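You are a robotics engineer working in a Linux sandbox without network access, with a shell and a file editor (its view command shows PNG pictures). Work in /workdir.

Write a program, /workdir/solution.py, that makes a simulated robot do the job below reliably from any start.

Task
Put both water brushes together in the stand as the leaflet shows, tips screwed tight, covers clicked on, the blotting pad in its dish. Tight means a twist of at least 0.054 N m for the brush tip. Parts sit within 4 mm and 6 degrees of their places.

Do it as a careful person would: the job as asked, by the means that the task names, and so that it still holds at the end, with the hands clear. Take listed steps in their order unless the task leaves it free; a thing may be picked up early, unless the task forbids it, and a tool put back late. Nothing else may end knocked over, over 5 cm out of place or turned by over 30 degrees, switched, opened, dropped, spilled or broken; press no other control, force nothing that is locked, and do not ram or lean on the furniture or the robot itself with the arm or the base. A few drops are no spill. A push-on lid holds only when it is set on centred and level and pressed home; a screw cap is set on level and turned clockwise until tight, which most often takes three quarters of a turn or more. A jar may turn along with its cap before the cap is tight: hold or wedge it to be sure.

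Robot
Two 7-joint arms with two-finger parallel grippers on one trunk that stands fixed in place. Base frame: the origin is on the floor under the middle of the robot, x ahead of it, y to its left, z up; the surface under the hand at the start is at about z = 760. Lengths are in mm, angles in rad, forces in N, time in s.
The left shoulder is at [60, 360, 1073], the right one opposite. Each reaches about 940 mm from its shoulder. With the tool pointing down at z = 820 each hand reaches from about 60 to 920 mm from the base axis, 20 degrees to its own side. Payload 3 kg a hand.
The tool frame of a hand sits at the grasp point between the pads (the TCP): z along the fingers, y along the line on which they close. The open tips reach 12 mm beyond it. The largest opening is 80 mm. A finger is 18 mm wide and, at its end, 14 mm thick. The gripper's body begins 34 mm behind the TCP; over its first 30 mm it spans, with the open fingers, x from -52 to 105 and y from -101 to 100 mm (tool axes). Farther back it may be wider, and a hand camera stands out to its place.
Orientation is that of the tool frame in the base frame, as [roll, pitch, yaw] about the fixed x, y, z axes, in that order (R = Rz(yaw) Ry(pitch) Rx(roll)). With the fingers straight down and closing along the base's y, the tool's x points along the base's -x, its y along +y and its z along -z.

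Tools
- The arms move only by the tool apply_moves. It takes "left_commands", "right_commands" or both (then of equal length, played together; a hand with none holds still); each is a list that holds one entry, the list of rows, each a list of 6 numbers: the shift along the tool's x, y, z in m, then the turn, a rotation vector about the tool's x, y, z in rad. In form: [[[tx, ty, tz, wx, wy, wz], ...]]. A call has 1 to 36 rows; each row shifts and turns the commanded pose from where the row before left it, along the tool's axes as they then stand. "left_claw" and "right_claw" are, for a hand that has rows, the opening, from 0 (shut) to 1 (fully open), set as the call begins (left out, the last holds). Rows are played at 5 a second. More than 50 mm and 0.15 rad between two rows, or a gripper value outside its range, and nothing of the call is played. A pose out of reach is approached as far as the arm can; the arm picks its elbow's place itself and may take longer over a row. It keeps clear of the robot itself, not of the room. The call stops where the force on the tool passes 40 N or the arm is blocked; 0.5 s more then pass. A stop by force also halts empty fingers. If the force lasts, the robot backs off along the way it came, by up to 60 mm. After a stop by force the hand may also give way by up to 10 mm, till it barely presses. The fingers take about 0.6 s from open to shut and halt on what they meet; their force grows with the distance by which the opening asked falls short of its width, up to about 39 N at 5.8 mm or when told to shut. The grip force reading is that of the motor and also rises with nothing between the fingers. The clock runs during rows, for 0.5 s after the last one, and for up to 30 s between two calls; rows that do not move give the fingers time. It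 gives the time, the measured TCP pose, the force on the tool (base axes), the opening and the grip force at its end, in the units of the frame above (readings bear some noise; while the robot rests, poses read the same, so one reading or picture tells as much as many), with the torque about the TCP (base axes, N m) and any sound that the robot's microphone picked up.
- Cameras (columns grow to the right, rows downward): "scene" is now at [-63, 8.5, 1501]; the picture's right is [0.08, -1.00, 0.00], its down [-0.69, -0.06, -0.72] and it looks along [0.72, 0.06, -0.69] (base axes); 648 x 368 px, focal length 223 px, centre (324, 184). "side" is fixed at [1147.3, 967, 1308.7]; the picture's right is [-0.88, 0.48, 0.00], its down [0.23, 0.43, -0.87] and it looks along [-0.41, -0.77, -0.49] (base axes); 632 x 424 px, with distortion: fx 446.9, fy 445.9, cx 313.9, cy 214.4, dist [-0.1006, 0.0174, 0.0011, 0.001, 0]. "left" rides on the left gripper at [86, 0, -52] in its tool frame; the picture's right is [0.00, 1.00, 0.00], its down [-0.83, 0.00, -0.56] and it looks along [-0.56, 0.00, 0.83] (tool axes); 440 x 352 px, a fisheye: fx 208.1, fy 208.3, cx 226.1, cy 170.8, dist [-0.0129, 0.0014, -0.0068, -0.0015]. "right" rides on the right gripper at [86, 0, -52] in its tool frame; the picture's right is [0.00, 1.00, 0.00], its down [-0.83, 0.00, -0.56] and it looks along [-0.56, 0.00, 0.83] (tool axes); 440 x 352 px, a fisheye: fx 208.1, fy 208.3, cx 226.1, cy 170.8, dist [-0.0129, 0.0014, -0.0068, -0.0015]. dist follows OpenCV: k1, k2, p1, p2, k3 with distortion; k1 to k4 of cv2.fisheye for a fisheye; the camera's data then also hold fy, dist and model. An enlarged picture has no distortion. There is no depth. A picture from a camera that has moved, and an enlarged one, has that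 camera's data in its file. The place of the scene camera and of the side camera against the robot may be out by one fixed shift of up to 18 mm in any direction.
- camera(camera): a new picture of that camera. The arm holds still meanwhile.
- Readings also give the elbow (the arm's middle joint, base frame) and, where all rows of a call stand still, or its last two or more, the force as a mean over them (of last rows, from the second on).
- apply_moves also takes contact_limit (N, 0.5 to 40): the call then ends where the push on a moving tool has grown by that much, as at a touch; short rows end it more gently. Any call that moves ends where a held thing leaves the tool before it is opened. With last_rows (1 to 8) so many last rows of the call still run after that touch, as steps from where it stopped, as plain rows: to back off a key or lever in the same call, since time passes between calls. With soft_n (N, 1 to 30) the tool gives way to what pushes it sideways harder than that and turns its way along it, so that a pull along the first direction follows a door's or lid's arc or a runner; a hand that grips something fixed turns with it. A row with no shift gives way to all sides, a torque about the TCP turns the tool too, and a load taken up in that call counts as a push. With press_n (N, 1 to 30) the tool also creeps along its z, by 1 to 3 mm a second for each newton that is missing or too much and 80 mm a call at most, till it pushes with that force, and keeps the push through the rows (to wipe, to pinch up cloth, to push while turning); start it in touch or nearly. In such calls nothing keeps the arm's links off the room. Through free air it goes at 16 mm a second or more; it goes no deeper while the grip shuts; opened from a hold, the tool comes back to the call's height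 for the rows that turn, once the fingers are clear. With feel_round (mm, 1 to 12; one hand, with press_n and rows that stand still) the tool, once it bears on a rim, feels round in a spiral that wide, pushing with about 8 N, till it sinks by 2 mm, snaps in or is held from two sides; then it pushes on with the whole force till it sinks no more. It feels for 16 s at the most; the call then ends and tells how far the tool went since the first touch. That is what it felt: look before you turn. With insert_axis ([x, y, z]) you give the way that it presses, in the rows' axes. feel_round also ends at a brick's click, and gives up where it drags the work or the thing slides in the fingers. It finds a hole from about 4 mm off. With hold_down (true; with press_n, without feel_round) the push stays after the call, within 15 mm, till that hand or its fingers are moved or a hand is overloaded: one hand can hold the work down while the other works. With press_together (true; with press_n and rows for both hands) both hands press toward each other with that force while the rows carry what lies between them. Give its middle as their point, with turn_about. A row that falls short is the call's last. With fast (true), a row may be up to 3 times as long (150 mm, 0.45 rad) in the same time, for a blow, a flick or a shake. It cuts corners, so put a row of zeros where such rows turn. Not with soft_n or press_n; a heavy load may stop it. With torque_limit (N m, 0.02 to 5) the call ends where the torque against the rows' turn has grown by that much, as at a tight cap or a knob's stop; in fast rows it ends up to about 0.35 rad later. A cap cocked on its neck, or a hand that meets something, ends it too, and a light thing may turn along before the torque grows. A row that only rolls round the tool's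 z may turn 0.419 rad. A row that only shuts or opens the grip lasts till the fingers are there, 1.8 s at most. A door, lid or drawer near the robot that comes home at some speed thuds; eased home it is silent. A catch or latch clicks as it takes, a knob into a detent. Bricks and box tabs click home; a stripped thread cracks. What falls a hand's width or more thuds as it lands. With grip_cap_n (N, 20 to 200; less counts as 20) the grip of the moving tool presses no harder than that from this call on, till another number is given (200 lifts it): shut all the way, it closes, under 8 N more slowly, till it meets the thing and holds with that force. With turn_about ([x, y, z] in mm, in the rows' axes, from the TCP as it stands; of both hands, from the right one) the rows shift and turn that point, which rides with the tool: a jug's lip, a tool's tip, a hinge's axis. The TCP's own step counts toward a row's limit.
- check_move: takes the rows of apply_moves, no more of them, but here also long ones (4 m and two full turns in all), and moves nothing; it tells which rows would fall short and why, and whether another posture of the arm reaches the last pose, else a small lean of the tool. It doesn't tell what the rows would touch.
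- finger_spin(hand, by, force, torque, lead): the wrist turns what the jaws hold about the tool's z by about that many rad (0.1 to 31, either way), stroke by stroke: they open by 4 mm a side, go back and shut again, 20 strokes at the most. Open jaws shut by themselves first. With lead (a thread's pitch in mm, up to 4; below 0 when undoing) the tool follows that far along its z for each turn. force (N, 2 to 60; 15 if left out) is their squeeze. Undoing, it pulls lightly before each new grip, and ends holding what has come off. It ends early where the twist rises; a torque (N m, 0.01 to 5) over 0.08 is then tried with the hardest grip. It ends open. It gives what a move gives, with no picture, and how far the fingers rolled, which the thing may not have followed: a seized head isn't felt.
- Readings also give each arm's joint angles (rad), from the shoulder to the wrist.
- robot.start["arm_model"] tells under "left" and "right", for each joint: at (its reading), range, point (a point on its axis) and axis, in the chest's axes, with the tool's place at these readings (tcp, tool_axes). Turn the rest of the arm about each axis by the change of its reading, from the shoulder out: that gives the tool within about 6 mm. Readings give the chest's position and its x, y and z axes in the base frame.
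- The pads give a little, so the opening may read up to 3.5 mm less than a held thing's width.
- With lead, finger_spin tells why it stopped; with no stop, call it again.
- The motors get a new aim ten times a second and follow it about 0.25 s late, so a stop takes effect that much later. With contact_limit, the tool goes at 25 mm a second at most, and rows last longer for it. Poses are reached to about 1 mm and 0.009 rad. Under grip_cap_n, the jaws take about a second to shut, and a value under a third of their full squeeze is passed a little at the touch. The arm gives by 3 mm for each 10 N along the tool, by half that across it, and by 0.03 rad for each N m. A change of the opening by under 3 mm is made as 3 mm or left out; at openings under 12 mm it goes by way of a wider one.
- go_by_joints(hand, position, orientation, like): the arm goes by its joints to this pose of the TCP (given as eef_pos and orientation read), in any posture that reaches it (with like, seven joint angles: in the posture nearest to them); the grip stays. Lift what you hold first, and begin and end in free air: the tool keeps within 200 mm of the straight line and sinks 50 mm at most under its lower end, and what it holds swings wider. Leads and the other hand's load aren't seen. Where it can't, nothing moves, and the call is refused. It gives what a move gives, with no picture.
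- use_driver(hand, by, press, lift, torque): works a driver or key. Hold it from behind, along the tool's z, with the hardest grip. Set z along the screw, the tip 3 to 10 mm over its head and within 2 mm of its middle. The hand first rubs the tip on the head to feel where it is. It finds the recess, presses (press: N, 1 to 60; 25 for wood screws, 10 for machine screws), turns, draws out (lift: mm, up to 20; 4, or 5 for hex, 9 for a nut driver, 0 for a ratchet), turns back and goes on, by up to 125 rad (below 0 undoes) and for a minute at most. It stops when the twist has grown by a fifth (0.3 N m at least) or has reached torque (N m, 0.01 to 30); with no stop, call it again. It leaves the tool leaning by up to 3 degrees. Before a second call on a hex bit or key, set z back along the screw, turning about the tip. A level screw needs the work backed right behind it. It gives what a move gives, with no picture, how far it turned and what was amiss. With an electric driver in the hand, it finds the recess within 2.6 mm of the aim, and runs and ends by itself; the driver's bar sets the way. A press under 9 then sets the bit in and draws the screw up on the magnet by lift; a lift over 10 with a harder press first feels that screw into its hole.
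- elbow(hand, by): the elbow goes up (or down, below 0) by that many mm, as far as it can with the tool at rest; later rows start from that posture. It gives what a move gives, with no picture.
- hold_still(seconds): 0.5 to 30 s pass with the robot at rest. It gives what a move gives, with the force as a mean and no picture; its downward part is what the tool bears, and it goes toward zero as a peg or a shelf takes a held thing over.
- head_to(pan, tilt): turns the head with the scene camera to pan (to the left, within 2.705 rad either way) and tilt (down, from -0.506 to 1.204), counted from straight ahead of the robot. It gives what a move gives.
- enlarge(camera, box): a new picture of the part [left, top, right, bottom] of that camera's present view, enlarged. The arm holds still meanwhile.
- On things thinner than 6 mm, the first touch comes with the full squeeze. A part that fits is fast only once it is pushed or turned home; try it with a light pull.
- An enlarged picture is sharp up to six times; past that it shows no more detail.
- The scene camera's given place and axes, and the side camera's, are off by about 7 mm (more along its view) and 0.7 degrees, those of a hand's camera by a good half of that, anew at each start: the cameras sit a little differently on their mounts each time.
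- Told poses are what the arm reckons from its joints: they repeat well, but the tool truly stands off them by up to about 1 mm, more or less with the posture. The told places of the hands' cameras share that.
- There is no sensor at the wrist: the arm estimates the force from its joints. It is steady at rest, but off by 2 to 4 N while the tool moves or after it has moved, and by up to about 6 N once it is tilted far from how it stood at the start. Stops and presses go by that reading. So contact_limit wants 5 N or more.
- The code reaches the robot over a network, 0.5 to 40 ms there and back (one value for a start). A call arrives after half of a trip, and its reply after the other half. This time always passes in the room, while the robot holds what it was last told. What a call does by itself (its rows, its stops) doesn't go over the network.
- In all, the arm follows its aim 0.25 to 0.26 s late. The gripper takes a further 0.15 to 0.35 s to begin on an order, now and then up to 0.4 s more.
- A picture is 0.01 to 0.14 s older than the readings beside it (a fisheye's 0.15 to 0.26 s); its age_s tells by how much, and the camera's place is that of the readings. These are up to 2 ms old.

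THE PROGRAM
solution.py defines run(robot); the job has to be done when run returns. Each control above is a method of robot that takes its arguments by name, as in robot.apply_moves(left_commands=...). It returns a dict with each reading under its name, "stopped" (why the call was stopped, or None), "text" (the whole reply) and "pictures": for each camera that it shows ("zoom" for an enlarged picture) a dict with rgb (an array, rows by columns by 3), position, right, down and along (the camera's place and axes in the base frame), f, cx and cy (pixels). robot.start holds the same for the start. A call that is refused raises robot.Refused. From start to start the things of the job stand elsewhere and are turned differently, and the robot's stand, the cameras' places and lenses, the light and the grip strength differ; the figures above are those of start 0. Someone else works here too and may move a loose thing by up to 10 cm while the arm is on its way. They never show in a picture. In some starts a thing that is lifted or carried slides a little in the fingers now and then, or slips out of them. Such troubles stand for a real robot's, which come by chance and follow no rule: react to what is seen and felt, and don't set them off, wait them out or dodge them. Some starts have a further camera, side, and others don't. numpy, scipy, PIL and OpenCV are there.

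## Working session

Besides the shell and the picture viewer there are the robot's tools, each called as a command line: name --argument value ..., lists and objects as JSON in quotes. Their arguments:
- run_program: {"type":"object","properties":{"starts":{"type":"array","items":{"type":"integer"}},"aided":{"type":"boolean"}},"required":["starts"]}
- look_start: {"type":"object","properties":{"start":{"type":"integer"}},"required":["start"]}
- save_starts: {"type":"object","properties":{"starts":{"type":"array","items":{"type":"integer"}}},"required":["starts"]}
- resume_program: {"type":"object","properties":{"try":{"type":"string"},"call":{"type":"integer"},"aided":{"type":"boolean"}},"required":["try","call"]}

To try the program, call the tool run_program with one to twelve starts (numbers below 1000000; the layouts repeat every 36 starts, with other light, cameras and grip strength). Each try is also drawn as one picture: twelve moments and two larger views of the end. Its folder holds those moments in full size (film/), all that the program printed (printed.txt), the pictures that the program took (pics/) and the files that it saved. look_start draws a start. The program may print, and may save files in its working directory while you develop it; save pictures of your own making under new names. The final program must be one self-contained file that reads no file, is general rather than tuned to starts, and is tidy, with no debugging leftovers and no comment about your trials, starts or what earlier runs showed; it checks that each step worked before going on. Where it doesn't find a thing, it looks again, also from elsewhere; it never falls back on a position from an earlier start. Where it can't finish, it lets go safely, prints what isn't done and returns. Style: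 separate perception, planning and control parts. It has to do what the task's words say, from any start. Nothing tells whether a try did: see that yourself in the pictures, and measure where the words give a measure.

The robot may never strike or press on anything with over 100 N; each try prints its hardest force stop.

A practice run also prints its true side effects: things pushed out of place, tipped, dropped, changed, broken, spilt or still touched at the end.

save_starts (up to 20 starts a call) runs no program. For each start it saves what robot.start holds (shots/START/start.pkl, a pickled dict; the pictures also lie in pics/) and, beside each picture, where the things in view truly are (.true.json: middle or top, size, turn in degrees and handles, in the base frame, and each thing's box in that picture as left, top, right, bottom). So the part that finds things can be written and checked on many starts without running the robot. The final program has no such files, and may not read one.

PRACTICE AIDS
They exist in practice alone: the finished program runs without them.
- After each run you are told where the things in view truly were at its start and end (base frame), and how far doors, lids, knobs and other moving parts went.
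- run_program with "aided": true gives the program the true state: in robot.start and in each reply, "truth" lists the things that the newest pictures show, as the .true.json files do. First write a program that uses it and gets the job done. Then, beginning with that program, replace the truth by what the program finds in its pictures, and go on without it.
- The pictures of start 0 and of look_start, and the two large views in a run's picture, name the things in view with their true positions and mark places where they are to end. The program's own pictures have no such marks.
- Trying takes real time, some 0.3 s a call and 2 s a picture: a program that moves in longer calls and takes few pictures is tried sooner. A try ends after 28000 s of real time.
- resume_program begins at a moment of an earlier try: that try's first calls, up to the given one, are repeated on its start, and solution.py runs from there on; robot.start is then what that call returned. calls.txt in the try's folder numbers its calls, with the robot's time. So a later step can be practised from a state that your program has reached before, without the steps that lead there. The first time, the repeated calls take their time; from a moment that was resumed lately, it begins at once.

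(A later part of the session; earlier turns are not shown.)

run_program --starts '[1,4,5,24,28,31,33,34]' --aided true

```text
start 1: the program ran to its end; ended at 4625 s after 3603 calls; force stops 0; side effects: none; picture: runs/032_start1/film.png
truly, at the start (base frame, mm): blotting pad middle [678.0, -117.0, 777.0], turned 22.0 degrees; brush barrel middle [790.0, 129.0, 780.0], turned 180.0 degrees; brush barrel middle [790.0, -170.0, 780.0], turned 0.0 degrees; brush tip middle [649.0, 104.0, 768.0], turned -116.0 degrees; brush cover middle [857.0, 92.0, 768.0], turned 23.0 degrees; brush tip middle [762.0, -169.0, 772.0], turned 1.0 degrees; brush cover middle [705.0, 37.0, 773.0], turned -67.0 degrees; water brush leaflet middle [752.0, 436.0, 893.0], turned -88.0 degrees; brush stand middle [780.0, -24.0, 783.0], turned -90.0 degrees; project board middle [750.0, -20.0, 770.0], turned -90.0 degrees; water brush middle [914.0, 31.0, 772.0], turned 146.0 degrees; blue card middle [935.0, 335.0, 760.0], its own corners [[876.0, 372.0, 760.0], [881.0, 290.0, 760.0], [994.0, 298.0, 760.0], [989.0, 380.0, 760.0]], 100% lying open; brush head middle [970.0, 72.0, 772.0], turned 149.0 degrees; harbour brush pen middle [989.0, 180.0, 770.0], turned -105.0 degrees
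truly, at the end (base frame, mm): blotting pad middle [786.0, -73.0, 785.0], turned 1.0 degrees; brush barrel middle [784.0, 29.0, 821.0], turned 94.0 degrees; brush barrel middle [785.0, -20.0, 821.0], turned 90.0 degrees; brush tip middle [784.0, 29.0, 889.0], turned -94.0 degrees; brush cover middle [784.0, 29.0, 901.0], turned 135.0 degrees; brush tip middle [785.0, -20.0, 889.0], turned 145.0 degrees; brush cover middle [693.0, 6.0, 773.0], turned 91.0 degrees; water brush leaflet middle [752.0, 436.0, 893.0], turned -88.0 degrees
Giving up: the orange cover would not go into its seat.
Not done: orange cover.
setbacks 17 cpu 252

start 4: the program ran to its end; ended at 1514 s after 987 calls; force stops 0; side effects: none; picture: runs/032_start4/film.png
truly, at the start (base frame, mm): blotting pad middle [544.0, -156.0, 777.0], turned -105.0 degrees; brush barrel middle [640.0, 30.0, 780.0], turned 180.0 degrees; brush barrel middle [640.0, -270.0, 780.0], turned 0.0 degrees; brush tip middle [592.0, 71.0, 772.0], turned 68.0 degrees; brush cover middle [594.0, 32.0, 774.0], turned 38.0 degrees; brush tip middle [511.0, -18.0, 771.0], turned -175.0 degrees; brush cover middle [568.0, -239.0, 774.0], turned 50.0 degrees; water brush leaflet middle [603.0, 377.0, 893.0], turned -86.0 degrees; brush stand middle [630.0, -123.0, 783.0], turned -90.0 degrees; project board middle [600.0, -120.0, 770.0], turned -90.0 degrees; blank white card middle [767.0, -316.0, 765.0], its own corners [[725.0, -372.0, 765.0], [807.0, -373.0, 765.0], [809.0, -260.0, 765.0], [727.0, -259.0, 765.0]], 100% lying open; water brush middle [764.0, -69.0, 772.0], turned 146.0 degrees; blue card middle [785.0, 235.0, 760.0], its own corners [[726.0, 272.0, 760.0], [731.0,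 190.0, 760.0], [844.0, 198.0, 760.0], [839.0, 280.0, 760.0]], 100% lying open; sponge middle [780.0, -475.0, 776.0]; brush head middle [820.0, -28.0, 772.0], turned 149.0 degrees; harbour brush pen middle [838.0, 80.0, 770.0], turned -105.0 degrees
truly, at the end (base frame, mm): blotting pad middle [630.0, -173.0, 785.0], turned -90.0 degrees; brush barrel middle [630.0, -69.0, 821.0], turned 90.0 degrees; brush barrel middle [630.0, -120.0, 821.0], turned 89.0 degrees; brush tip middle [630.0, -69.0, 889.0], turned -171.0 degrees; brush cover middle [630.0, -69.0, 901.0], turned 161.0 degrees; brush tip middle [630.0, -120.0, 889.0], turned 165.0 degrees; brush cover middle [630.0, -120.0, 901.0], turned -165.0 degrees; water brush leaflet middle [603.0, 377.0, 893.0], turned -86.0 degrees
Done.
setbacks 1 cpu 79

start 5: the program ran to its end; ended at 1495 s after 984 calls; force stops 0; side effects: none; picture: runs/032_start5/film.png
truly, at the start (base frame, mm): blotting pad middle [668.0, -105.0, 777.0], turned 174.0 degrees; brush barrel middle [790.0, 80.0, 780.0], turned 180.0 degrees; brush barrel middle [790.0, -220.0, 780.0], turned 0.0 degrees; brush tip middle [755.0, 95.0, 772.0], turned -14.0 degrees; brush cover middle [852.0, -58.0, 771.0], turned -39.0 degrees; brush tip middle [749.0, -180.0, 772.0], turned 49.0 degrees; brush cover middle [729.0, -281.0, 773.0], turned -19.0 degrees; brush stand middle [780.0, -73.0, 783.0], turned -90.0 degrees; project board middle [750.0, -70.0, 770.0], turned -90.0 degrees; water brush leaflet middle [759.0, 414.0, 893.0], turned -91.0 degrees; pen cap middle [936.0, 146.0, 771.0], turned -105.0 degrees; water brush middle [914.0, -19.0, 772.0], turned 146.0 degrees; pen cap middle [946.0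, 100.0, 771.0], turned -103.0 degrees; pen cap middle [953.0, 154.0, 771.0], turned 72.0 degrees; pen cap middle [960.0, 125.0, 771.0], turned -95.0 degrees; brush head middle [970.0, 22.0, 772.0], turned 150.0 degrees
truly, at the end (base frame, mm): blotting pad middle [781.0, -124.0, 785.0], turned -90.0 degrees; brush barrel middle [781.0, -20.0, 821.0], turned 92.0 degrees; brush barrel middle [780.0, -71.0, 821.0], turned 90.0 degrees; brush tip middle [781.0, -20.0, 889.0], turned 176.0 degrees; brush cover middle [781.0, -20.0, 901.0], turned 75.0 degrees; brush tip middle [780.0, -71.0, 889.0], turned 161.0 degrees; brush cover middle [780.0, -71.0, 901.0], turned 166.0 degrees
Done.
setbacks 2 cpu 91

start 24: the program ran to its end; ended at 1628 s after 1057 calls; force stops 0; side effects: none; picture: runs/032_start24/film.png
truly, at the start (base frame, mm): blotting pad middle [579.0, -63.0, 777.0], turned 48.0 degrees; brush barrel middle [690.0, 179.0, 780.0], turned 180.0 degrees; brush barrel middle [690.0, -120.0, 780.0], turned 0.0 degrees; brush tip middle [635.0, -155.0, 772.0], turned -143.0 degrees; brush cover middle [555.0, 206.0, 772.0], turned 178.0 degrees; brush tip middle [643.0, -82.0, 772.0], turned 148.0 degrees; brush cover middle [762.0, 61.0, 768.0], turned 171.0 degrees; brush stand middle [680.0, 26.0, 783.0], turned -90.0 degrees; project board middle [650.0, 30.0, 770.0], turned -90.0 degrees; water brush leaflet middle [637.0, 548.0, 893.0], turned -92.0 degrees; sponge middle [830.0, -325.0, 776.0]; pen cap middle [836.0, 246.0, 771.0], turned -105.0 degrees; water brush middle [814.0, 81.0, 772.0], turned 146.0 degrees; pen cap middle [846.0, 200.0, 771.0], turned -103.0 degrees; blank white card middle [817.0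, -166.0, 765.0], its own corners [[775.0, -222.0, 765.0], [857.0, -223.0, 765.0], [859.0, -110.0, 765.0], [777.0, -109.0, 765.0]], 100% lying open; pen cap middle [853.0, 254.0, 771.0], turned 72.0 degrees
truly, at the end (base frame, mm): blotting pad middle [680.0, -24.0, 785.0], turned 0.0 degrees; brush barrel middle [681.0, 80.0, 821.0], turned 89.0 degrees; brush barrel middle [681.0, 30.0, 821.0], turned 90.0 degrees; brush tip middle [681.0, 80.0, 889.0], turned 167.0 degrees; brush cover middle [681.0, 80.0, 901.0], turned -164.0 degrees; brush tip middle [681.0, 30.0, 889.0], turned -168.0 degrees; brush cover middle [681.0, 30.0, 901.0], turned -15.0 degrees; water brush leaflet middle [637.0, 548.0, 893.0], turned -92.0 degrees
truly, parts that move: embossing folder turns from 0 (shut) to 104 (open) degrees: -0 at the start, -0 to -0 on the way, -0 at the end; press bed slides from 0 (shut) to 235 (open) mm: 0 at the start, 0 to 0 on the way, 0 at the end
Done.
setbacks 7 cpu 88

start 28: the program ran to its end; ended at 1378 s after 910 calls; force stops 0; side effects: none; picture: runs/032_start28/film.png
truly, at the start (base frame, mm): blotting pad middle [651.0, 96.0, 775.0], turned 112.0 degrees; brush barrel middle [790.0, 179.0, 780.0], turned 180.0 degrees; brush barrel middle [790.0, -120.0, 780.0], turned 0.0 degrees; brush tip middle [846.0, 102.0, 770.0], turned 12.0 degrees; brush cover middle [859.0, 251.0, 767.0], turned 13.0 degrees; brush tip middle [832.0, -196.0, 770.0], turned -162.0 degrees; brush cover middle [739.0, -165.0, 773.0], turned -42.0 degrees; brush stand middle [780.0, 26.0, 783.0], turned -90.0 degrees; project board middle [750.0, 30.0, 770.0], turned -90.0 degrees; blank white card middle [917.0, -166.0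, 765.0], its own corners [[875.0, -222.0, 765.0], [957.0, -224.0, 765.0], [959.0, -110.0, 765.0], [877.0, -109.0, 765.0]], 100% lying open; water brush leaflet middle [737.0, 556.0, 893.0], turned -91.0 degrees; sponge middle [930.0, -325.0, 776.0]
truly, at the end (base frame, mm): blotting pad middle [780.0, -22.0, 785.0], turned -179.0 degrees; brush barrel middle [778.0, 80.0, 821.0], turned 93.0 degrees; brush barrel middle [779.0, 30.0, 821.0], turned 92.0 degrees; brush tip middle [778.0, 80.0, 889.0], turned -168.0 degrees; brush cover middle [778.0, 80.0, 901.0], turned 15.0 degrees; brush tip middle [779.0, 30.0, 889.0], turned 93.0 degrees; brush cover middle [779.0, 30.0, 901.0], turned 165.0 degrees; water brush leaflet middle [737.0, 556.0, 893.0], turned -91.0 degrees
truly, parts that move: embossing folder turns from 0 (shut) to 104 (open) degrees: -0 at the start, -0 to -0 on the way, -0 at the end; press bed slides from 0 (shut) to 235 (open) mm: 0 at the start, 0 to 0 on the way, 0 at the end
Done.
setbacks 0 cpu 72

start 31: the program ran to its end; ended at 1966 s after 1364 calls; force stops 0; side effects: none; picture: runs/032_start31/film.png
truly, at the start (base frame, mm): blotting pad middle [598.0, 206.0, 775.0], turned -169.0 degrees; brush barrel middle [740.0, 129.0, 780.0], turned 180.0 degrees; brush barrel middle [740.0, -170.0, 780.0], turned 0.0 degrees; brush tip middle [690.0, 173.0, 772.0], turned 16.0 degrees; brush cover middle [717.0, 212.0, 771.0], turned 24.0 degrees; brush tip middle [796.0, 59.0, 769.0], turned 51.0 degrees; brush cover middle [618.0, -142.0, 773.0], turned 90.0 degrees; water brush leaflet middle [683.0, 463.0, 893.0], turned -90.0 degrees; project board middle [700.0, -20.0, 770.0], turned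 -90.0 degrees; brush stand middle [730.0, -24.0, 783.0], turned -90.0 degrees; blue card middle [885.0, 335.0, 760.0], its own corners [[826.0, 372.0, 760.0], [831.0, 290.0, 760.0], [944.0, 298.0, 760.0], [939.0, 380.0, 760.0]], 100% lying open; pen cap middle [886.0, 196.0, 771.0], turned -105.0 degrees; pen cap middle [903.0, 204.0, 771.0], turned 72.0 degrees; gift box lid middle [885.0, 480.0, 788.0], turned -94.0 degrees; pen cap middle [896.0, 150.0, 771.0], turned -103.0 degrees; pen cap middle [910.0, 175.0, 771.0], turned -95.0 degrees
truly, at the end (base frame, mm): blotting pad middle [730.0, -75.0, 785.0], turned 89.0 degrees; brush barrel middle [730.0, 28.0, 821.0], turned 90.0 degrees; brush barrel middle [730.0, -22.0, 821.0], turned 89.0 degrees; brush tip middle [730.0, 28.0, 889.0], turned -157.0 degrees; brush cover middle [730.0, 28.0, 901.0], turned 134.0 degrees; brush tip middle [730.0, -22.0, 889.0], turned -65.0 degrees; brush cover middle [730.0, -22.0, 901.0], turned -61.0 degrees; water brush leaflet middle [683.0, 463.0, 893.0], turned -90.0 degrees
truly, parts that move: embossing folder turns from 0 (shut) to 104 (open) degrees: -0 at the start, -0 to -0 on the way, -0 at the end; press bed slides from 0 (shut) to 235 (open) mm: 0 at the start, 0 to 0 on the way, 0 at the end
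Done.
setbacks 3 cpu 103

start 33: the program ran to its end; ended at 1923 s after 1328 calls; force stops 0; side effects: none; picture: runs/032_start33/film.png
truly, at the start (base frame, mm): blotting pad middle [601.0, -80.0, 775.0], turned 98.0 degrees; brush barrel middle [740.0, 179.0, 780.0], turned 180.0 degrees; brush barrel middle [740.0, -120.0, 780.0], turned 0.0 degrees; brush tip middle [599.0, -8.0, 766.0], turned -141.0 degrees; brush cover middle [808.0, 205.0, 768.0], turned 18.0 degrees; brush tip middle [649.0, 122.0, 772.0], turned 66.0 degrees; brush cover middle [801.0, -16.0, 771.0], turned 31.0 degrees; water brush leaflet middle [678.0, 495.0, 893.0], turned -86.0 degrees; project board middle [700.0, 30.0, 770.0], turned -90.0 degrees; brush stand middle [730.0, 26.0, 783.0], turned -90.0 degrees
truly, at the end (base frame, mm): blotting pad middle [732.0, -22.0, 785.0], turned 0.0 degrees; brush barrel middle [732.0, 80.0, 821.0], turned 92.0 degrees; brush barrel middle [732.0, 30.0, 821.0], turned 91.0 degrees; brush tip middle [732.0, 80.0, 889.0], turned -171.0 degrees; brush cover middle [732.0, 80.0, 901.0], turned -155.0 degrees; brush tip middle [731.0, 30.0, 889.0], turned -161.0 degrees; brush cover middle [731.0, 30.0, 901.0], turned -139.0 degrees; water brush leaflet middle [678.0, 495.0, 893.0], turned -86.0 degrees
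truly, parts that move: embossing folder turns from 0 (shut) to 104 (open) degrees: -0 at the start, -0 to -0 on the way, -0 at the end
Done.
setbacks 4 cpu 105

start 34: the program ran to its end; ended at 1930 s after 1345 calls; force stops 0; side effects: none; picture: runs/032_start34/film.png
truly, at the start (base frame, mm): blotting pad middle [611.0, 12.0, 777.0], turned 158.0 degrees; brush barrel middle [740.0, 180.0, 780.0], turned 180.0 degrees; brush barrel middle [740.0, -120.0, 780.0], turned 0.0 degrees; brush tip middle [788.0, 166.0, 771.0], turned 37.0 degrees; brush cover middle [775.0, 204.0, 773.0], turned -51.0 degrees; brush tip middle [664.0, 165.0, 772.0], turned -15.0 degrees; brush cover middle [665.0, 100.0, 774.0], turned 33.0 degrees; water brush leaflet middle [705.0, 539.0, 893.0], turned -91.0 degrees; sponge middle [880.0, -325.0, 776.0]; blank white card middle [867.0, -166.0, 765.0], its own corners [[825.0, -222.0, 765.0], [907.0, -223.0, 765.0], [909.0, -110.0, 765.0], [827.0, -109.0, 765.0]], 100% lying open
truly, at the end (base frame, mm): blotting pad middle [731.0, -23.0, 785.0], turned -90.0 degrees; brush barrel middle [731.0, 79.0, 821.0], turned 92.0 degrees; brush barrel middle [731.0, 30.0, 821.0], turned 90.0 degrees; brush tip middle [731.0, 79.0, 889.0], turned -162.0 degrees; brush cover middle [731.0, 79.0, 901.0], turned -153.0 degrees; brush tip middle [731.0, 30.0, 889.0], turned 155.0 degrees; brush cover middle [731.0, 30.0, 901.0], turned 135.0 degrees; water brush leaflet middle [705.0, 539.0, 893.0], turned -91.0 degrees
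truly, parts that move: embossing folder turns from 0 (shut) to 104 (open) degrees: -0 at the start, -0 to -0 on the way, -0 at the end
Done.
setbacks 3 cpu 112
```

```bash
cd /workdir; for s in 1 4 5 24 28 31 33 34; do echo "== $s"; grep -h -E "Setback|STOP|REFUSED" runs/032_start$s/trace.txt | grep -v "finger_spin" | cut -c1-170; done; cat /tmp/m0.txt /tmp/m1.txt | sort -n | cut -c1-330
```

```text
== 1
[480 604s] Setback: the blue barrel would not go into its seat.
[614 763s] Setback: the blue barrel would not go into its seat.
[747 922s] Setback: the blue barrel would not go into its seat.
[1395 1961s] Setback: the orange cover would not go into its seat.
[1593 2199s] Setback: the orange cover would not go into its seat.
[1787 2439s] Setback: the orange cover would not go into its seat.
[1977 2673s] Setback: the orange cover would not go into its seat.
[2185 2917s] Setback: the orange cover would not go into its seat.
[2409 3177s] Setback: the orange cover would not go into its seat.
[2409 3177s] Setback: the orange cover would not go into its seat.
[2607 3419s] Setback: the orange cover would not go into its seat.
[2817 3669s] Setback: the orange cover would not go into its seat.
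[3024 3917s] Setback: the orange cover would not go into its seat.
[3211 4146s] Setback: the orange cover would not go into its seat.
[3403 4380s] Setback: the orange cover would not go into its seat.
[3597 4616s] Setback: the orange cover would not go into its seat.
[3597 4616s] Setback: the orange cover would not go into its seat.
== 4
[804 1265s] REFUSED refused: 31 is not a number from 1 to 30 0 0 
[804 1265s] Setback: apply_moves was refused: 31 is not a number from 1 to 30.
== 5
[857 1315s] Setback: the seat of the orange cover cannot be made out.
[872 1334s] Setback: the seat of the orange cover cannot be made out.
== 24
[537 841s] Setback: the orange tip cannot be reached.
[563 874s] Setback: the orange tip cannot be reached.
[589 908s] Setback: the orange tip cannot be reached.
[615 940s] Setback: the orange tip cannot be reached.
[641 973s] Setback: the orange tip cannot be reached.
[667 1005s] Setback: the orange tip cannot be reached.
[667 1005s] Setback: the orange tip cannot be reached.
== 28
== 31
[1021 1548s] Setback: the orange cover would not go into its seat.
[1234 1800s] Setback: the orange cover would not go into its seat.
[1275 1849s] Setback: the orange cover is no longer where it was.
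== 33
[432 529s] Setback: the blue barrel would not go into its seat.
[480 595s] Setback: the blue barrel sat badly in the fingers.
[610 745s] Setback: the blue barrel would not go into its seat.
[1094 1607s] Setback: the blue cover is no longer where it was.
== 34
[1046 1545s] Setback: the orange cover would not go into its seat.
[1111 1629s] REFUSED refused: 31 is not a number from 1 to 30 0 0 
[1111 1629s] Setback: apply_moves was refused: 31 is not a number from 1 to 30.
[1256 1808s] Setback: the orange cover would not go into its seat.
0 cpu 23 sw 470 mpadL0 bbarL0 obarR0 btip*R4 btipR1 otipR2 bcov*L6 bcovL1 ocovL1 | Done.
1 cpu 25 sw 551 mpadR0 bcov*L19b0.7 bbar*L-0 bbarR2 obarR6 btipL0 otip*R3 otipR1 bcovR1 ocovL1 | Done.
2 cpu 27 sw 516 mpadR0 bbar*L-0 bbarL1 obar*R5 obarL2 btipL3 otip*L5 otipL1 bcovR1 ocovR1 | Done.
3 cpu 24 sw 524 mpadL2 bbar*L-0 bbarR2 obarR0 | blue tip cannot be reached. x17 Giving up: the blue tip cannot be reached. Not done: blue tip, orange tip, blue cover, orange cover.
4 cpu 27 sw 600 mpadR0 bcov*R2 bbarL0 obarR0 btipL2 otipL0 bcovR1 ocov*R3 ocovL1 | Done.
5 cpu 25 sw 510 mpadR0 bcov*R11 bbar*L0 bbarR1 obarR0 btipL2 otipR2 bcovL1 ocovR1 | Done.
6 cpu 21 sw 402 mpadR0 bbarL2 obarR0 | blue tip cannot be reached. x14 Giving up: the blue tip cannot be reached. Not done: blue tip, orange tip, blue cover, orange cover.
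7 cpu 56 sw 466 mpadR0 bbarL0 obarR0 btip*L2 btipR1 otipR5 bcovR1 ocovR1 | Done.
8 cpu 22 sw 446 mpadR0 bbarL2 obarR0 btipL0 otipR5 bcovL1 ocovL3 | Done.
9 cpu 46 sw 640 mpadR0 bbar*L1 bbarR1 obarR0 btip*L0 btipL1 otipR4 | blue cover cannot be reached. x17 Giving up: the blue cover cannot be reached. Not done: blue cover, orange cover.
10 cpu 25 sw 472 mpadR0 bbarL0 bbarR1 obarR0 btipR0 otip*R3 otipL1 bcovL2 ocovL0 | left arm has no clear way. x2 Done.
11 cpu 19 sw 453 mpadR0 bbarL0 obarR0 btip*R2 btipR1 otipR4 bcovL1 ocovR1 | Done.
12 cpu 23 sw 435 mpadR0 bbarL1 bbarR2 obarR0 | left arm has no clear way. x2 blue tip cannot be reached. x14 Giving up: the blue tip cannot be reached. Not done: blue tip, orange tip, blue cover, orange cover.
13 cpu 27 sw 639 mpadR0 bbar*L-0 otip*L15b0.9 bbarR3 obarR0 btip*L7 btipR1 otipL1 bcovR1 ocovR1 | orange tip cannot be reached. blue tip cannot be reached. x2 Done.
14 cpu 19 sw 423 mpadR0 bbarL0 obarR0 btipL5 otipR1 bcovL1 ocovL1 | Done.
15 cpu 51 sw 469 mpadR0 bbarL3 obarR0 btip*L7 btipL0 otipR1 bcov*R10 bcovR1 ocovR1 | Done.
16 cpu 15 sw 438 mpadR2 bbarL0 obarR0 btipL1 otipL0 bcovR1 ocovR1 | Done.
17 cpu 25 sw 469 mpadL0 bbar*L-0 bbarL1 obarR0 btipL0 otipR2 bcov*R5 bcovR1 ocovR1 | Done.
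18 cpu 22 sw 528 mpadR0 bbarL1 obarR0 btipR1 otip*R6 otipL1 bcovL2 ocovL1 | Done.
19 cpu 20 sw 455 mpadR0 bbarL0 obarR0 btipL0 otip*R1 otipL1 bcovL3 ocovR1 | Done.
20 cpu 25 sw 532 mpadR0 bbar*L1 bbarR1 obarR0 btipL3 otip*L7 otipR1 bcovL4 ocovR1 | Done.
21 cpu 41 sw 441 mpadR0 bbar*L-0 bbarL1 obarR0 | blue tip cannot be reached. x14 Giving up: the blue tip cannot be reached. Not done: blue tip, orange tip, blue cover, orange cover.
22 cpu 18 sw 431 mpadR0 bbarL0 obarR0 btipL1 otipR0 bcovL4 ocovR1 | Done.
23 cpu 19 sw 468 mpadL0 bbarL0 obarR0 btip*L3 btipR1 otipL4 bcovL5 ocovR2 | Done.
24 cpu 24 sw 545 mpadL0 bbarL0 obarR0 btipR1 | orange tip cannot be reached. x17 Giving up: the orange tip cannot be reached. Not done: orange tip, blue cover, orange cover.
25 cpu 22 sw 541 mpadL2 bbarL1 obar*R6 obarL1 btipR3 otip*L6 otipL1 bcovR0 ocovR1 | Done.
26 cpu 20 sw 487 mpadL0 bbarL1 obarR1 btip*R3 btipR1 otipL2 bcovL2 ocovR1 | Done.
27 cpu 21 sw 488 mpadR4 bbar*L-0 bbarL1 obarR0 btipL1 otip*R3 otipL1 bcovR0 ocovR5 | Done.
28 cpu 19 sw 477 mpadR1 btip*L7 bbarL0 obarR0 btipR1 otipR0 bcov*L7b2.2 bcovR1 ocovR1 | Done.
29 cpu 17 sw 455 mpadR0 bbarL0 obarR0 btipR3 otipL2 bcov*L7 bcovR1 ocovR2 | Done.
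30 cpu 29 sw 572 mpadR0 bbarL1 obarR2 btipR0 otip*L5 otipL1 bcov*L3 bcovL1 ocov*R0 ocovL1 | Done.
31 cpu 25 sw 510 mpadR0 bbarL0 obarR0 btip*L6 btipR1 otip*L7 otipL1 bcov*L4 bcovR1 ocovR1 | Done.
32 cpu 19 sw 422 mpadR0 bbarL1 obarR0 btip*L2 btipR1 otipR0 bcovL4 ocovR0 | Done.
33 cpu 25 sw 546 mpadR0 bbar*L-0 bbarR1 obarR0 btipR5 otipL1 bcov*L13b0.8 bcovR1 ocov*R4 ocovR1 | Done.
34 cpu 24 sw 508 mpadR0 bbar*L1 bbarR3 obarR0 btipL1 otipL2 bcovL0 ocovL1 | Done.
35 cpu 27 sw 522 mpadR0 bbar*L-0 bbarL2 obarR0 btipL4 otip*L6 otipR1 bcovR0 ocovR1 | Done.
```

```bash
cd /workdir; cat dev/brief.sh; awk -F'[][ ]' '$2>=340 && $2<=490' runs/032_start1/trace.txt | cut -c1-230
```

```text
# usage: brief.sh run [from]
grep -v -e measure_lying -e ' stand ' -e 'spot missing \[\]' -e 'post_watcher' -e 'let_go' -e 'fit take' -e 'spin $' -e 'spin  $' -e 'STOP finger_spin' -e 'misplaced.*\[\]' -e reach_over /workdir/runs/$1*/trace.txt | tail -n +${2:-1} | cut -c1-${3:-190}
[346 445s] lay_down  
[355 455s]  stand [780.19   5.3  799.76] 0.33 sup 1.00
[355 455s]  spot missing []
[355 455s]  spot missing []
[373 478s]  fit measure_lying blue barrel [ 692.41 -100.1   772.43] hd -120 tilt 90.2 sup 0.94 cov 0.93 d [-2.56 -0.29 -0.48] [-0.45 -0.19  6.42]  true [-0.41  0.1  -0.43] yaw -30.0 tilt 90
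[373 478s]  fit measure_lying blue barrel [696.95 -92.35 772.5 ] hd 60 tilt 89.7 sup 0.89 cov 0.93 d [-2.52  0.29  0.46] [-0.45  0.24 -8.23]  true [-4.95 -7.65 -0.5 ] yaw -30.0 tilt 90
[373 478s] choose_grasp blue barrel right bite 2.7 off [ 8.98 -1.26 52.26] toolz [-0.96  0.14 -0.24] open 27 cost 4.1 q [ 0.32  0.67  0.06  1.82  0.3   0.5  -0.93] 
[383 492s]  fit take blue barrel [ 692.16 -100.6   771.79] hd -120 tilt 90.2 sup 0.92 cov 0.82 d [-0.63  0.03  0.56] [-0.03  0.    0.  ]  true [-0.16  0.6   0.21] yaw -30.0 tilt 90
[388 501s] take blue barrel right w 16.2 F 28.3 
[399 515s] post_watcher left [ 747.3  108.5 1052.7] q [ 0.01  0.5   0.37  1.52  0.01  0.93 -1.18] 
[402 517s]  stand [779.34   5.1  799.76] 0.28 sup 0.89
[404 518s]  stand [779.42   6.3  799.76] 0.71 sup 0.82
[409 522s]  fit look_in_hand blue barrel [778.41  29.69 868.76] hd -25 tilt 0.2 sup 0.73 cov 0.57 d [ 0.41  0.34 -0.5 ] [-0.1  -0.25 -0.  ]  true [-0.41  0.31  0.24] yaw 83.0 tilt 0
[414 529s] lower False left [ 0.51 -0.51 23.93] F [-0.6  0.9  3.8] q [ 0.58  0.96  0.04  1.41 -2.09  0.86 -0.69] 
[418 533s]  stand [779.59   4.69 799.76] 0.25 sup 0.90
[420 534s]  stand [779.56   6.01 799.76] 0.71 sup 0.82
[426 539s]  fit look_in_hand blue barrel [778.7   29.75 869.26] hd -63 tilt 0.1 sup 0.73 cov 0.56 d [ 0.13 -0.15  0.08] [-0.01 -0.    0.  ]  true [-0.7   0.25  0.74] yaw 83.0 tilt 1
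[431 546s] lower False left [ 0.22  0.15 24.01] F [-0.2  0.4  2.1] q [ 0.59  0.96  0.02  1.41 -2.06  0.85 -0.7 ] 
[435 551s]  stand [779.45   4.7  799.76] 0.25 sup 0.85
[437 552s]  stand [779.59   6.01 799.76] 0.69 sup 0.81
[442 556s]  fit look_in_hand blue barrel [779.46  30.16 869.43] hd -171 tilt 0.3 sup 0.73 cov 0.56 d [ 0.06 -0.01  0.41] [ 0.07 -0.03 -0.  ]  true [-0.46  0.84 -0.43] yaw 83.0 tilt 1
[447 562s] lower False left [ 0.6   0.34 25.03] F [-1.1  0.9  2.7] q [ 0.61  0.97 -0.    1.41 -2.06  0.84 -0.68] 
[451 567s]  stand [779.51   5.22 799.76] 0.22 sup 0.93
[453 568s]  stand [779.6    6.02 799.76] 0.68 sup 0.81
[458 572s]  fit look_in_hand blue barrel [779.86  30.04 868.73] hd 87 tilt 0.3 sup 0.72 cov 0.56 d [-0.22 -0.1  -0.68] [-0.08 -0.11  0.  ]  true [-0.86  0.96  0.27] yaw 83.0 tilt 1
[463 578s] lower False left [-1.35  0.72 25.47] F [-0.5  0.2  3.4] q [ 0.63  0.96 -0.02  1.42 -2.05  0.84 -0.68] 
[480 604s] lay_down  
[480 604s] Setback: the blue barrel would not go into its seat.
[488 614s]  stand [781.56   5.01 799.76] 0.75 sup 1.00
[488 614s]  spot missing []
[488 614s]  spot missing []
```

```bash
cd /workdir; awk -F'[][ ]' '$2>=1240 && $2<=1400' runs/032_start1/trace.txt | cut -c1-230
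```

```text
[1241 1770s]  fit measure_seat blue brush [782.59  28.92 845.26] hd -8 tilt 0.7 sup 0.94 cov 0.85 d [-0.68 -0.67  0.  ] [0.13 0.74 0.72]  
[1243 1772s]  fit measure_seat blue brush [783.    29.82 845.26] hd 20 tilt 0.5 sup 0.97 cov 0.84 d [-0.37  0.37 -0.  ] [-0.14  0.51  5.6 ]  
[1248 1776s]  fit look_in_hand blue cover [783.05  28.5  962.28] hd -41 tilt 0.3 sup 0.80 cov 0.78 d [-0.46  0.26 -0.44] [-0.16 -0.04 -0.  ]  true [-0.05  0.5   0.72] yaw 135.0 tilt 0
[1254 1789s] lower True left [1.27 0.02 1.44] F [-0.4  0.8  4.3] q [ 0.52  0.86  0.07  1.5  -2.38  0.86 -0.56] 
[1255 1791s] press 16 False [778.1  29.5 904.5] F [-1.1  0.  16. ] 
[1256 1794s] heard: snap
[1256 1794s] press 24 True [778.6  29.9 902.5] F [-0.3  0.4 23.8] 
[1258 1798s] let_go blue cover  
[1260 1799s]  stand [783.29   5.04 799.76] 1.44 sup 0.98
[1260 1799s]  fit misplaced blue cover [784.14  30.83 900.76] hd -63 tilt 1.6 sup 0.94 cov 0.79 d [1.5  0.76 0.  ] [ 1.47  0.7  -0.  ]  true [-0.14 -1.83  0.24] yaw 135.0 tilt 0
[1260 1799s] misplaced left [] 
[1272 1816s]  stand [785.04   4.82 799.76] 1.33 sup 1.00
[1272 1816s]  spot missing []
[1272 1816s]  spot missing []
[1291 1838s]  fit measure_lying orange cover [708.47  37.06 773.09] hd -154 tilt 90.5 sup 0.85 cov 0.95 d [-2.65  0.33 -2.22] [ 3.18 -0.53 -0.02] bore -0.07 true [-0.47 -1.06  0.91] yaw 115.0 tilt 90
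[1291 1838s]  fit measure_lying orange cover [709.23  37.33 772.91] hd 25 tilt 90.5 sup 0.86 cov 0.95 d [-2.83 -0.28  3.03] [ 2.88 -0.47  0.  ] bore -0.01 true [-1.23 -1.33  1.09] yaw 115.0 tilt 90
[1291 1838s] choose_grasp orange cover left bite 6.5 off [ 5.5 -0.  21. ] toolz [-1.  0. -0.] open 25 cost 1.6 q [ 0.43  0.85  0.04  1.44 -0.03  0.86 -2.22] 
[1299 1848s]  fit take orange cover [709.68  36.81 773.69] hd 25 tilt 90.1 sup 0.96 cov 0.97 d [0.78 0.66 0.18] [-0.05  0.36  0.  ]  true [-1.68 -0.81  0.31] yaw 115.0 tilt 90
[1304 1857s] take orange cover left w 13.9 F 27.8 
[1315 1871s] post_watcher right [ 779.3 -129.1 1067.5] q [-0.32  0.7   0.69  1.37  0.34  1.02 -0.95] 
[1318 1874s]  fit measure_seat orange brush [783.96 -20.34 845.26] hd 56 tilt 0.5 sup 0.90 cov 0.02 d [-1.04  0.34  0.  ] [-0.41  0.29 -1.02]  
[1320 1875s]  fit measure_seat orange brush [785.29 -19.88 845.26] hd 145 tilt 0.1 sup 0.94 cov 0.90 d [0.09 0.57 0.  ] [-0.07 -0.11 -4.82]  
[1325 1879s]  fit look_in_hand orange cover [784.71 -20.01 962.62] hd 59 tilt 0.2 sup 0.67 cov 0.91 d [ 0.31  0.35 -0.25] [ 0.11 -0.11 -0.  ]  true [ 0.29 -0.99 -0.62] yaw 170.0 tilt 180
[1330 1886s] lower False left [-0.03 -0.26 40.67] F [2.2 0.6 2.2] q [ 0.58  0.82  0.02  1.55 -2.37  0.98 -0.53] 
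[1334 1890s]  fit measure_seat orange brush [783.96 -20.1  845.26] hd 91 tilt 0.4 sup 0.95 cov 0.00 d [-1.19  0.55 -0.  ] [-0.37  0.01 -0.14]  
[1336 1891s]  fit measure_seat orange brush [785.29 -19.91 845.26] hd 146 tilt 0.1 sup 0.96 cov 0.90 d [0.07 0.55 0.  ] [-0.08 -0.12 -4.88]  
[1341 1895s]  fit look_in_hand orange cover [785.14 -19.62 963.16] hd -100 tilt 0.2 sup 0.66 cov 0.91 d [ 0.35 -0.19  0.44] [-0.02  0.14 -0.  ]  true [-0.14 -0.38 -1.16] yaw 170.0 tilt 180
[1346 1902s] lower False left [ 0.33  0.24 41.3 ] F [1.5 1.5 2.6] q [ 0.59  0.82  0.    1.54 -2.36  0.96 -0.52] 
[1350 1906s]  fit measure_seat orange brush [783.92 -20.28 845.26] hd 74 tilt 0.5 sup 0.99 cov 0.03 d [-1.16  0.43  0.  ] [-0.47  0.14 -1.2 ]  
[1352 1907s]  fit measure_seat orange brush [785.37 -19.67 845.26] hd -138 tilt 0.2 sup 0.93 cov 0.90 d [0.14 0.67 0.  ] [ 0.14 -0.15 -4.65]  
[1358 1912s]  fit look_in_hand orange cover [785.45 -19.46 963.36] hd 98 tilt 0.1 sup 0.68 cov 0.90 d [-0.1   0.15  0.21] [ 0.07  0.07 -0.  ]  true [-0.45 -0.54 -1.36] yaw 170.0 tilt 180
[1363 1919s] lower False left [ 1.17 -0.43 41.5 ] F [1.5 2.6 2.9] q [ 0.6   0.82 -0.02  1.54 -2.36  0.96 -0.52] 
[1367 1923s]  fit measure_seat orange brush [784.01 -20.33 845.26] hd 94 tilt 0.4 sup 0.96 cov 0.06 d [-1.16  0.36  0.  ] [-0.44 -0.01  1.45]  
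[1369 1925s]  fit measure_seat orange brush [785.43 -19.61 845.26] hd -124 tilt 0.3 sup 0.93 cov 0.91 d [ 0.18  0.64 -0.  ] [ 0.29 -0.19 -4.68]  
[1374 1929s]  fit look_in_hand orange cover [784.6  -19.54 962.1 ] hd 5 tilt 0.5 sup 0.69 cov 0.90 d [ 0.18  0.01 -0.24] [ 0.07 -0.24 -0.  ]  true [-0.6  -0.46 -1.1 ] yaw 170.0 tilt 180
[1379 1935s] lower False left [-0.45 -0.42 41.28] F [3.5 1.4 3.9] q [ 0.61  0.82 -0.03  1.54 -2.36  0.96 -0.5 ] 
[1395 1961s] lay_down  
[1395 1961s] Setback: the orange cover would not go into its seat.
```

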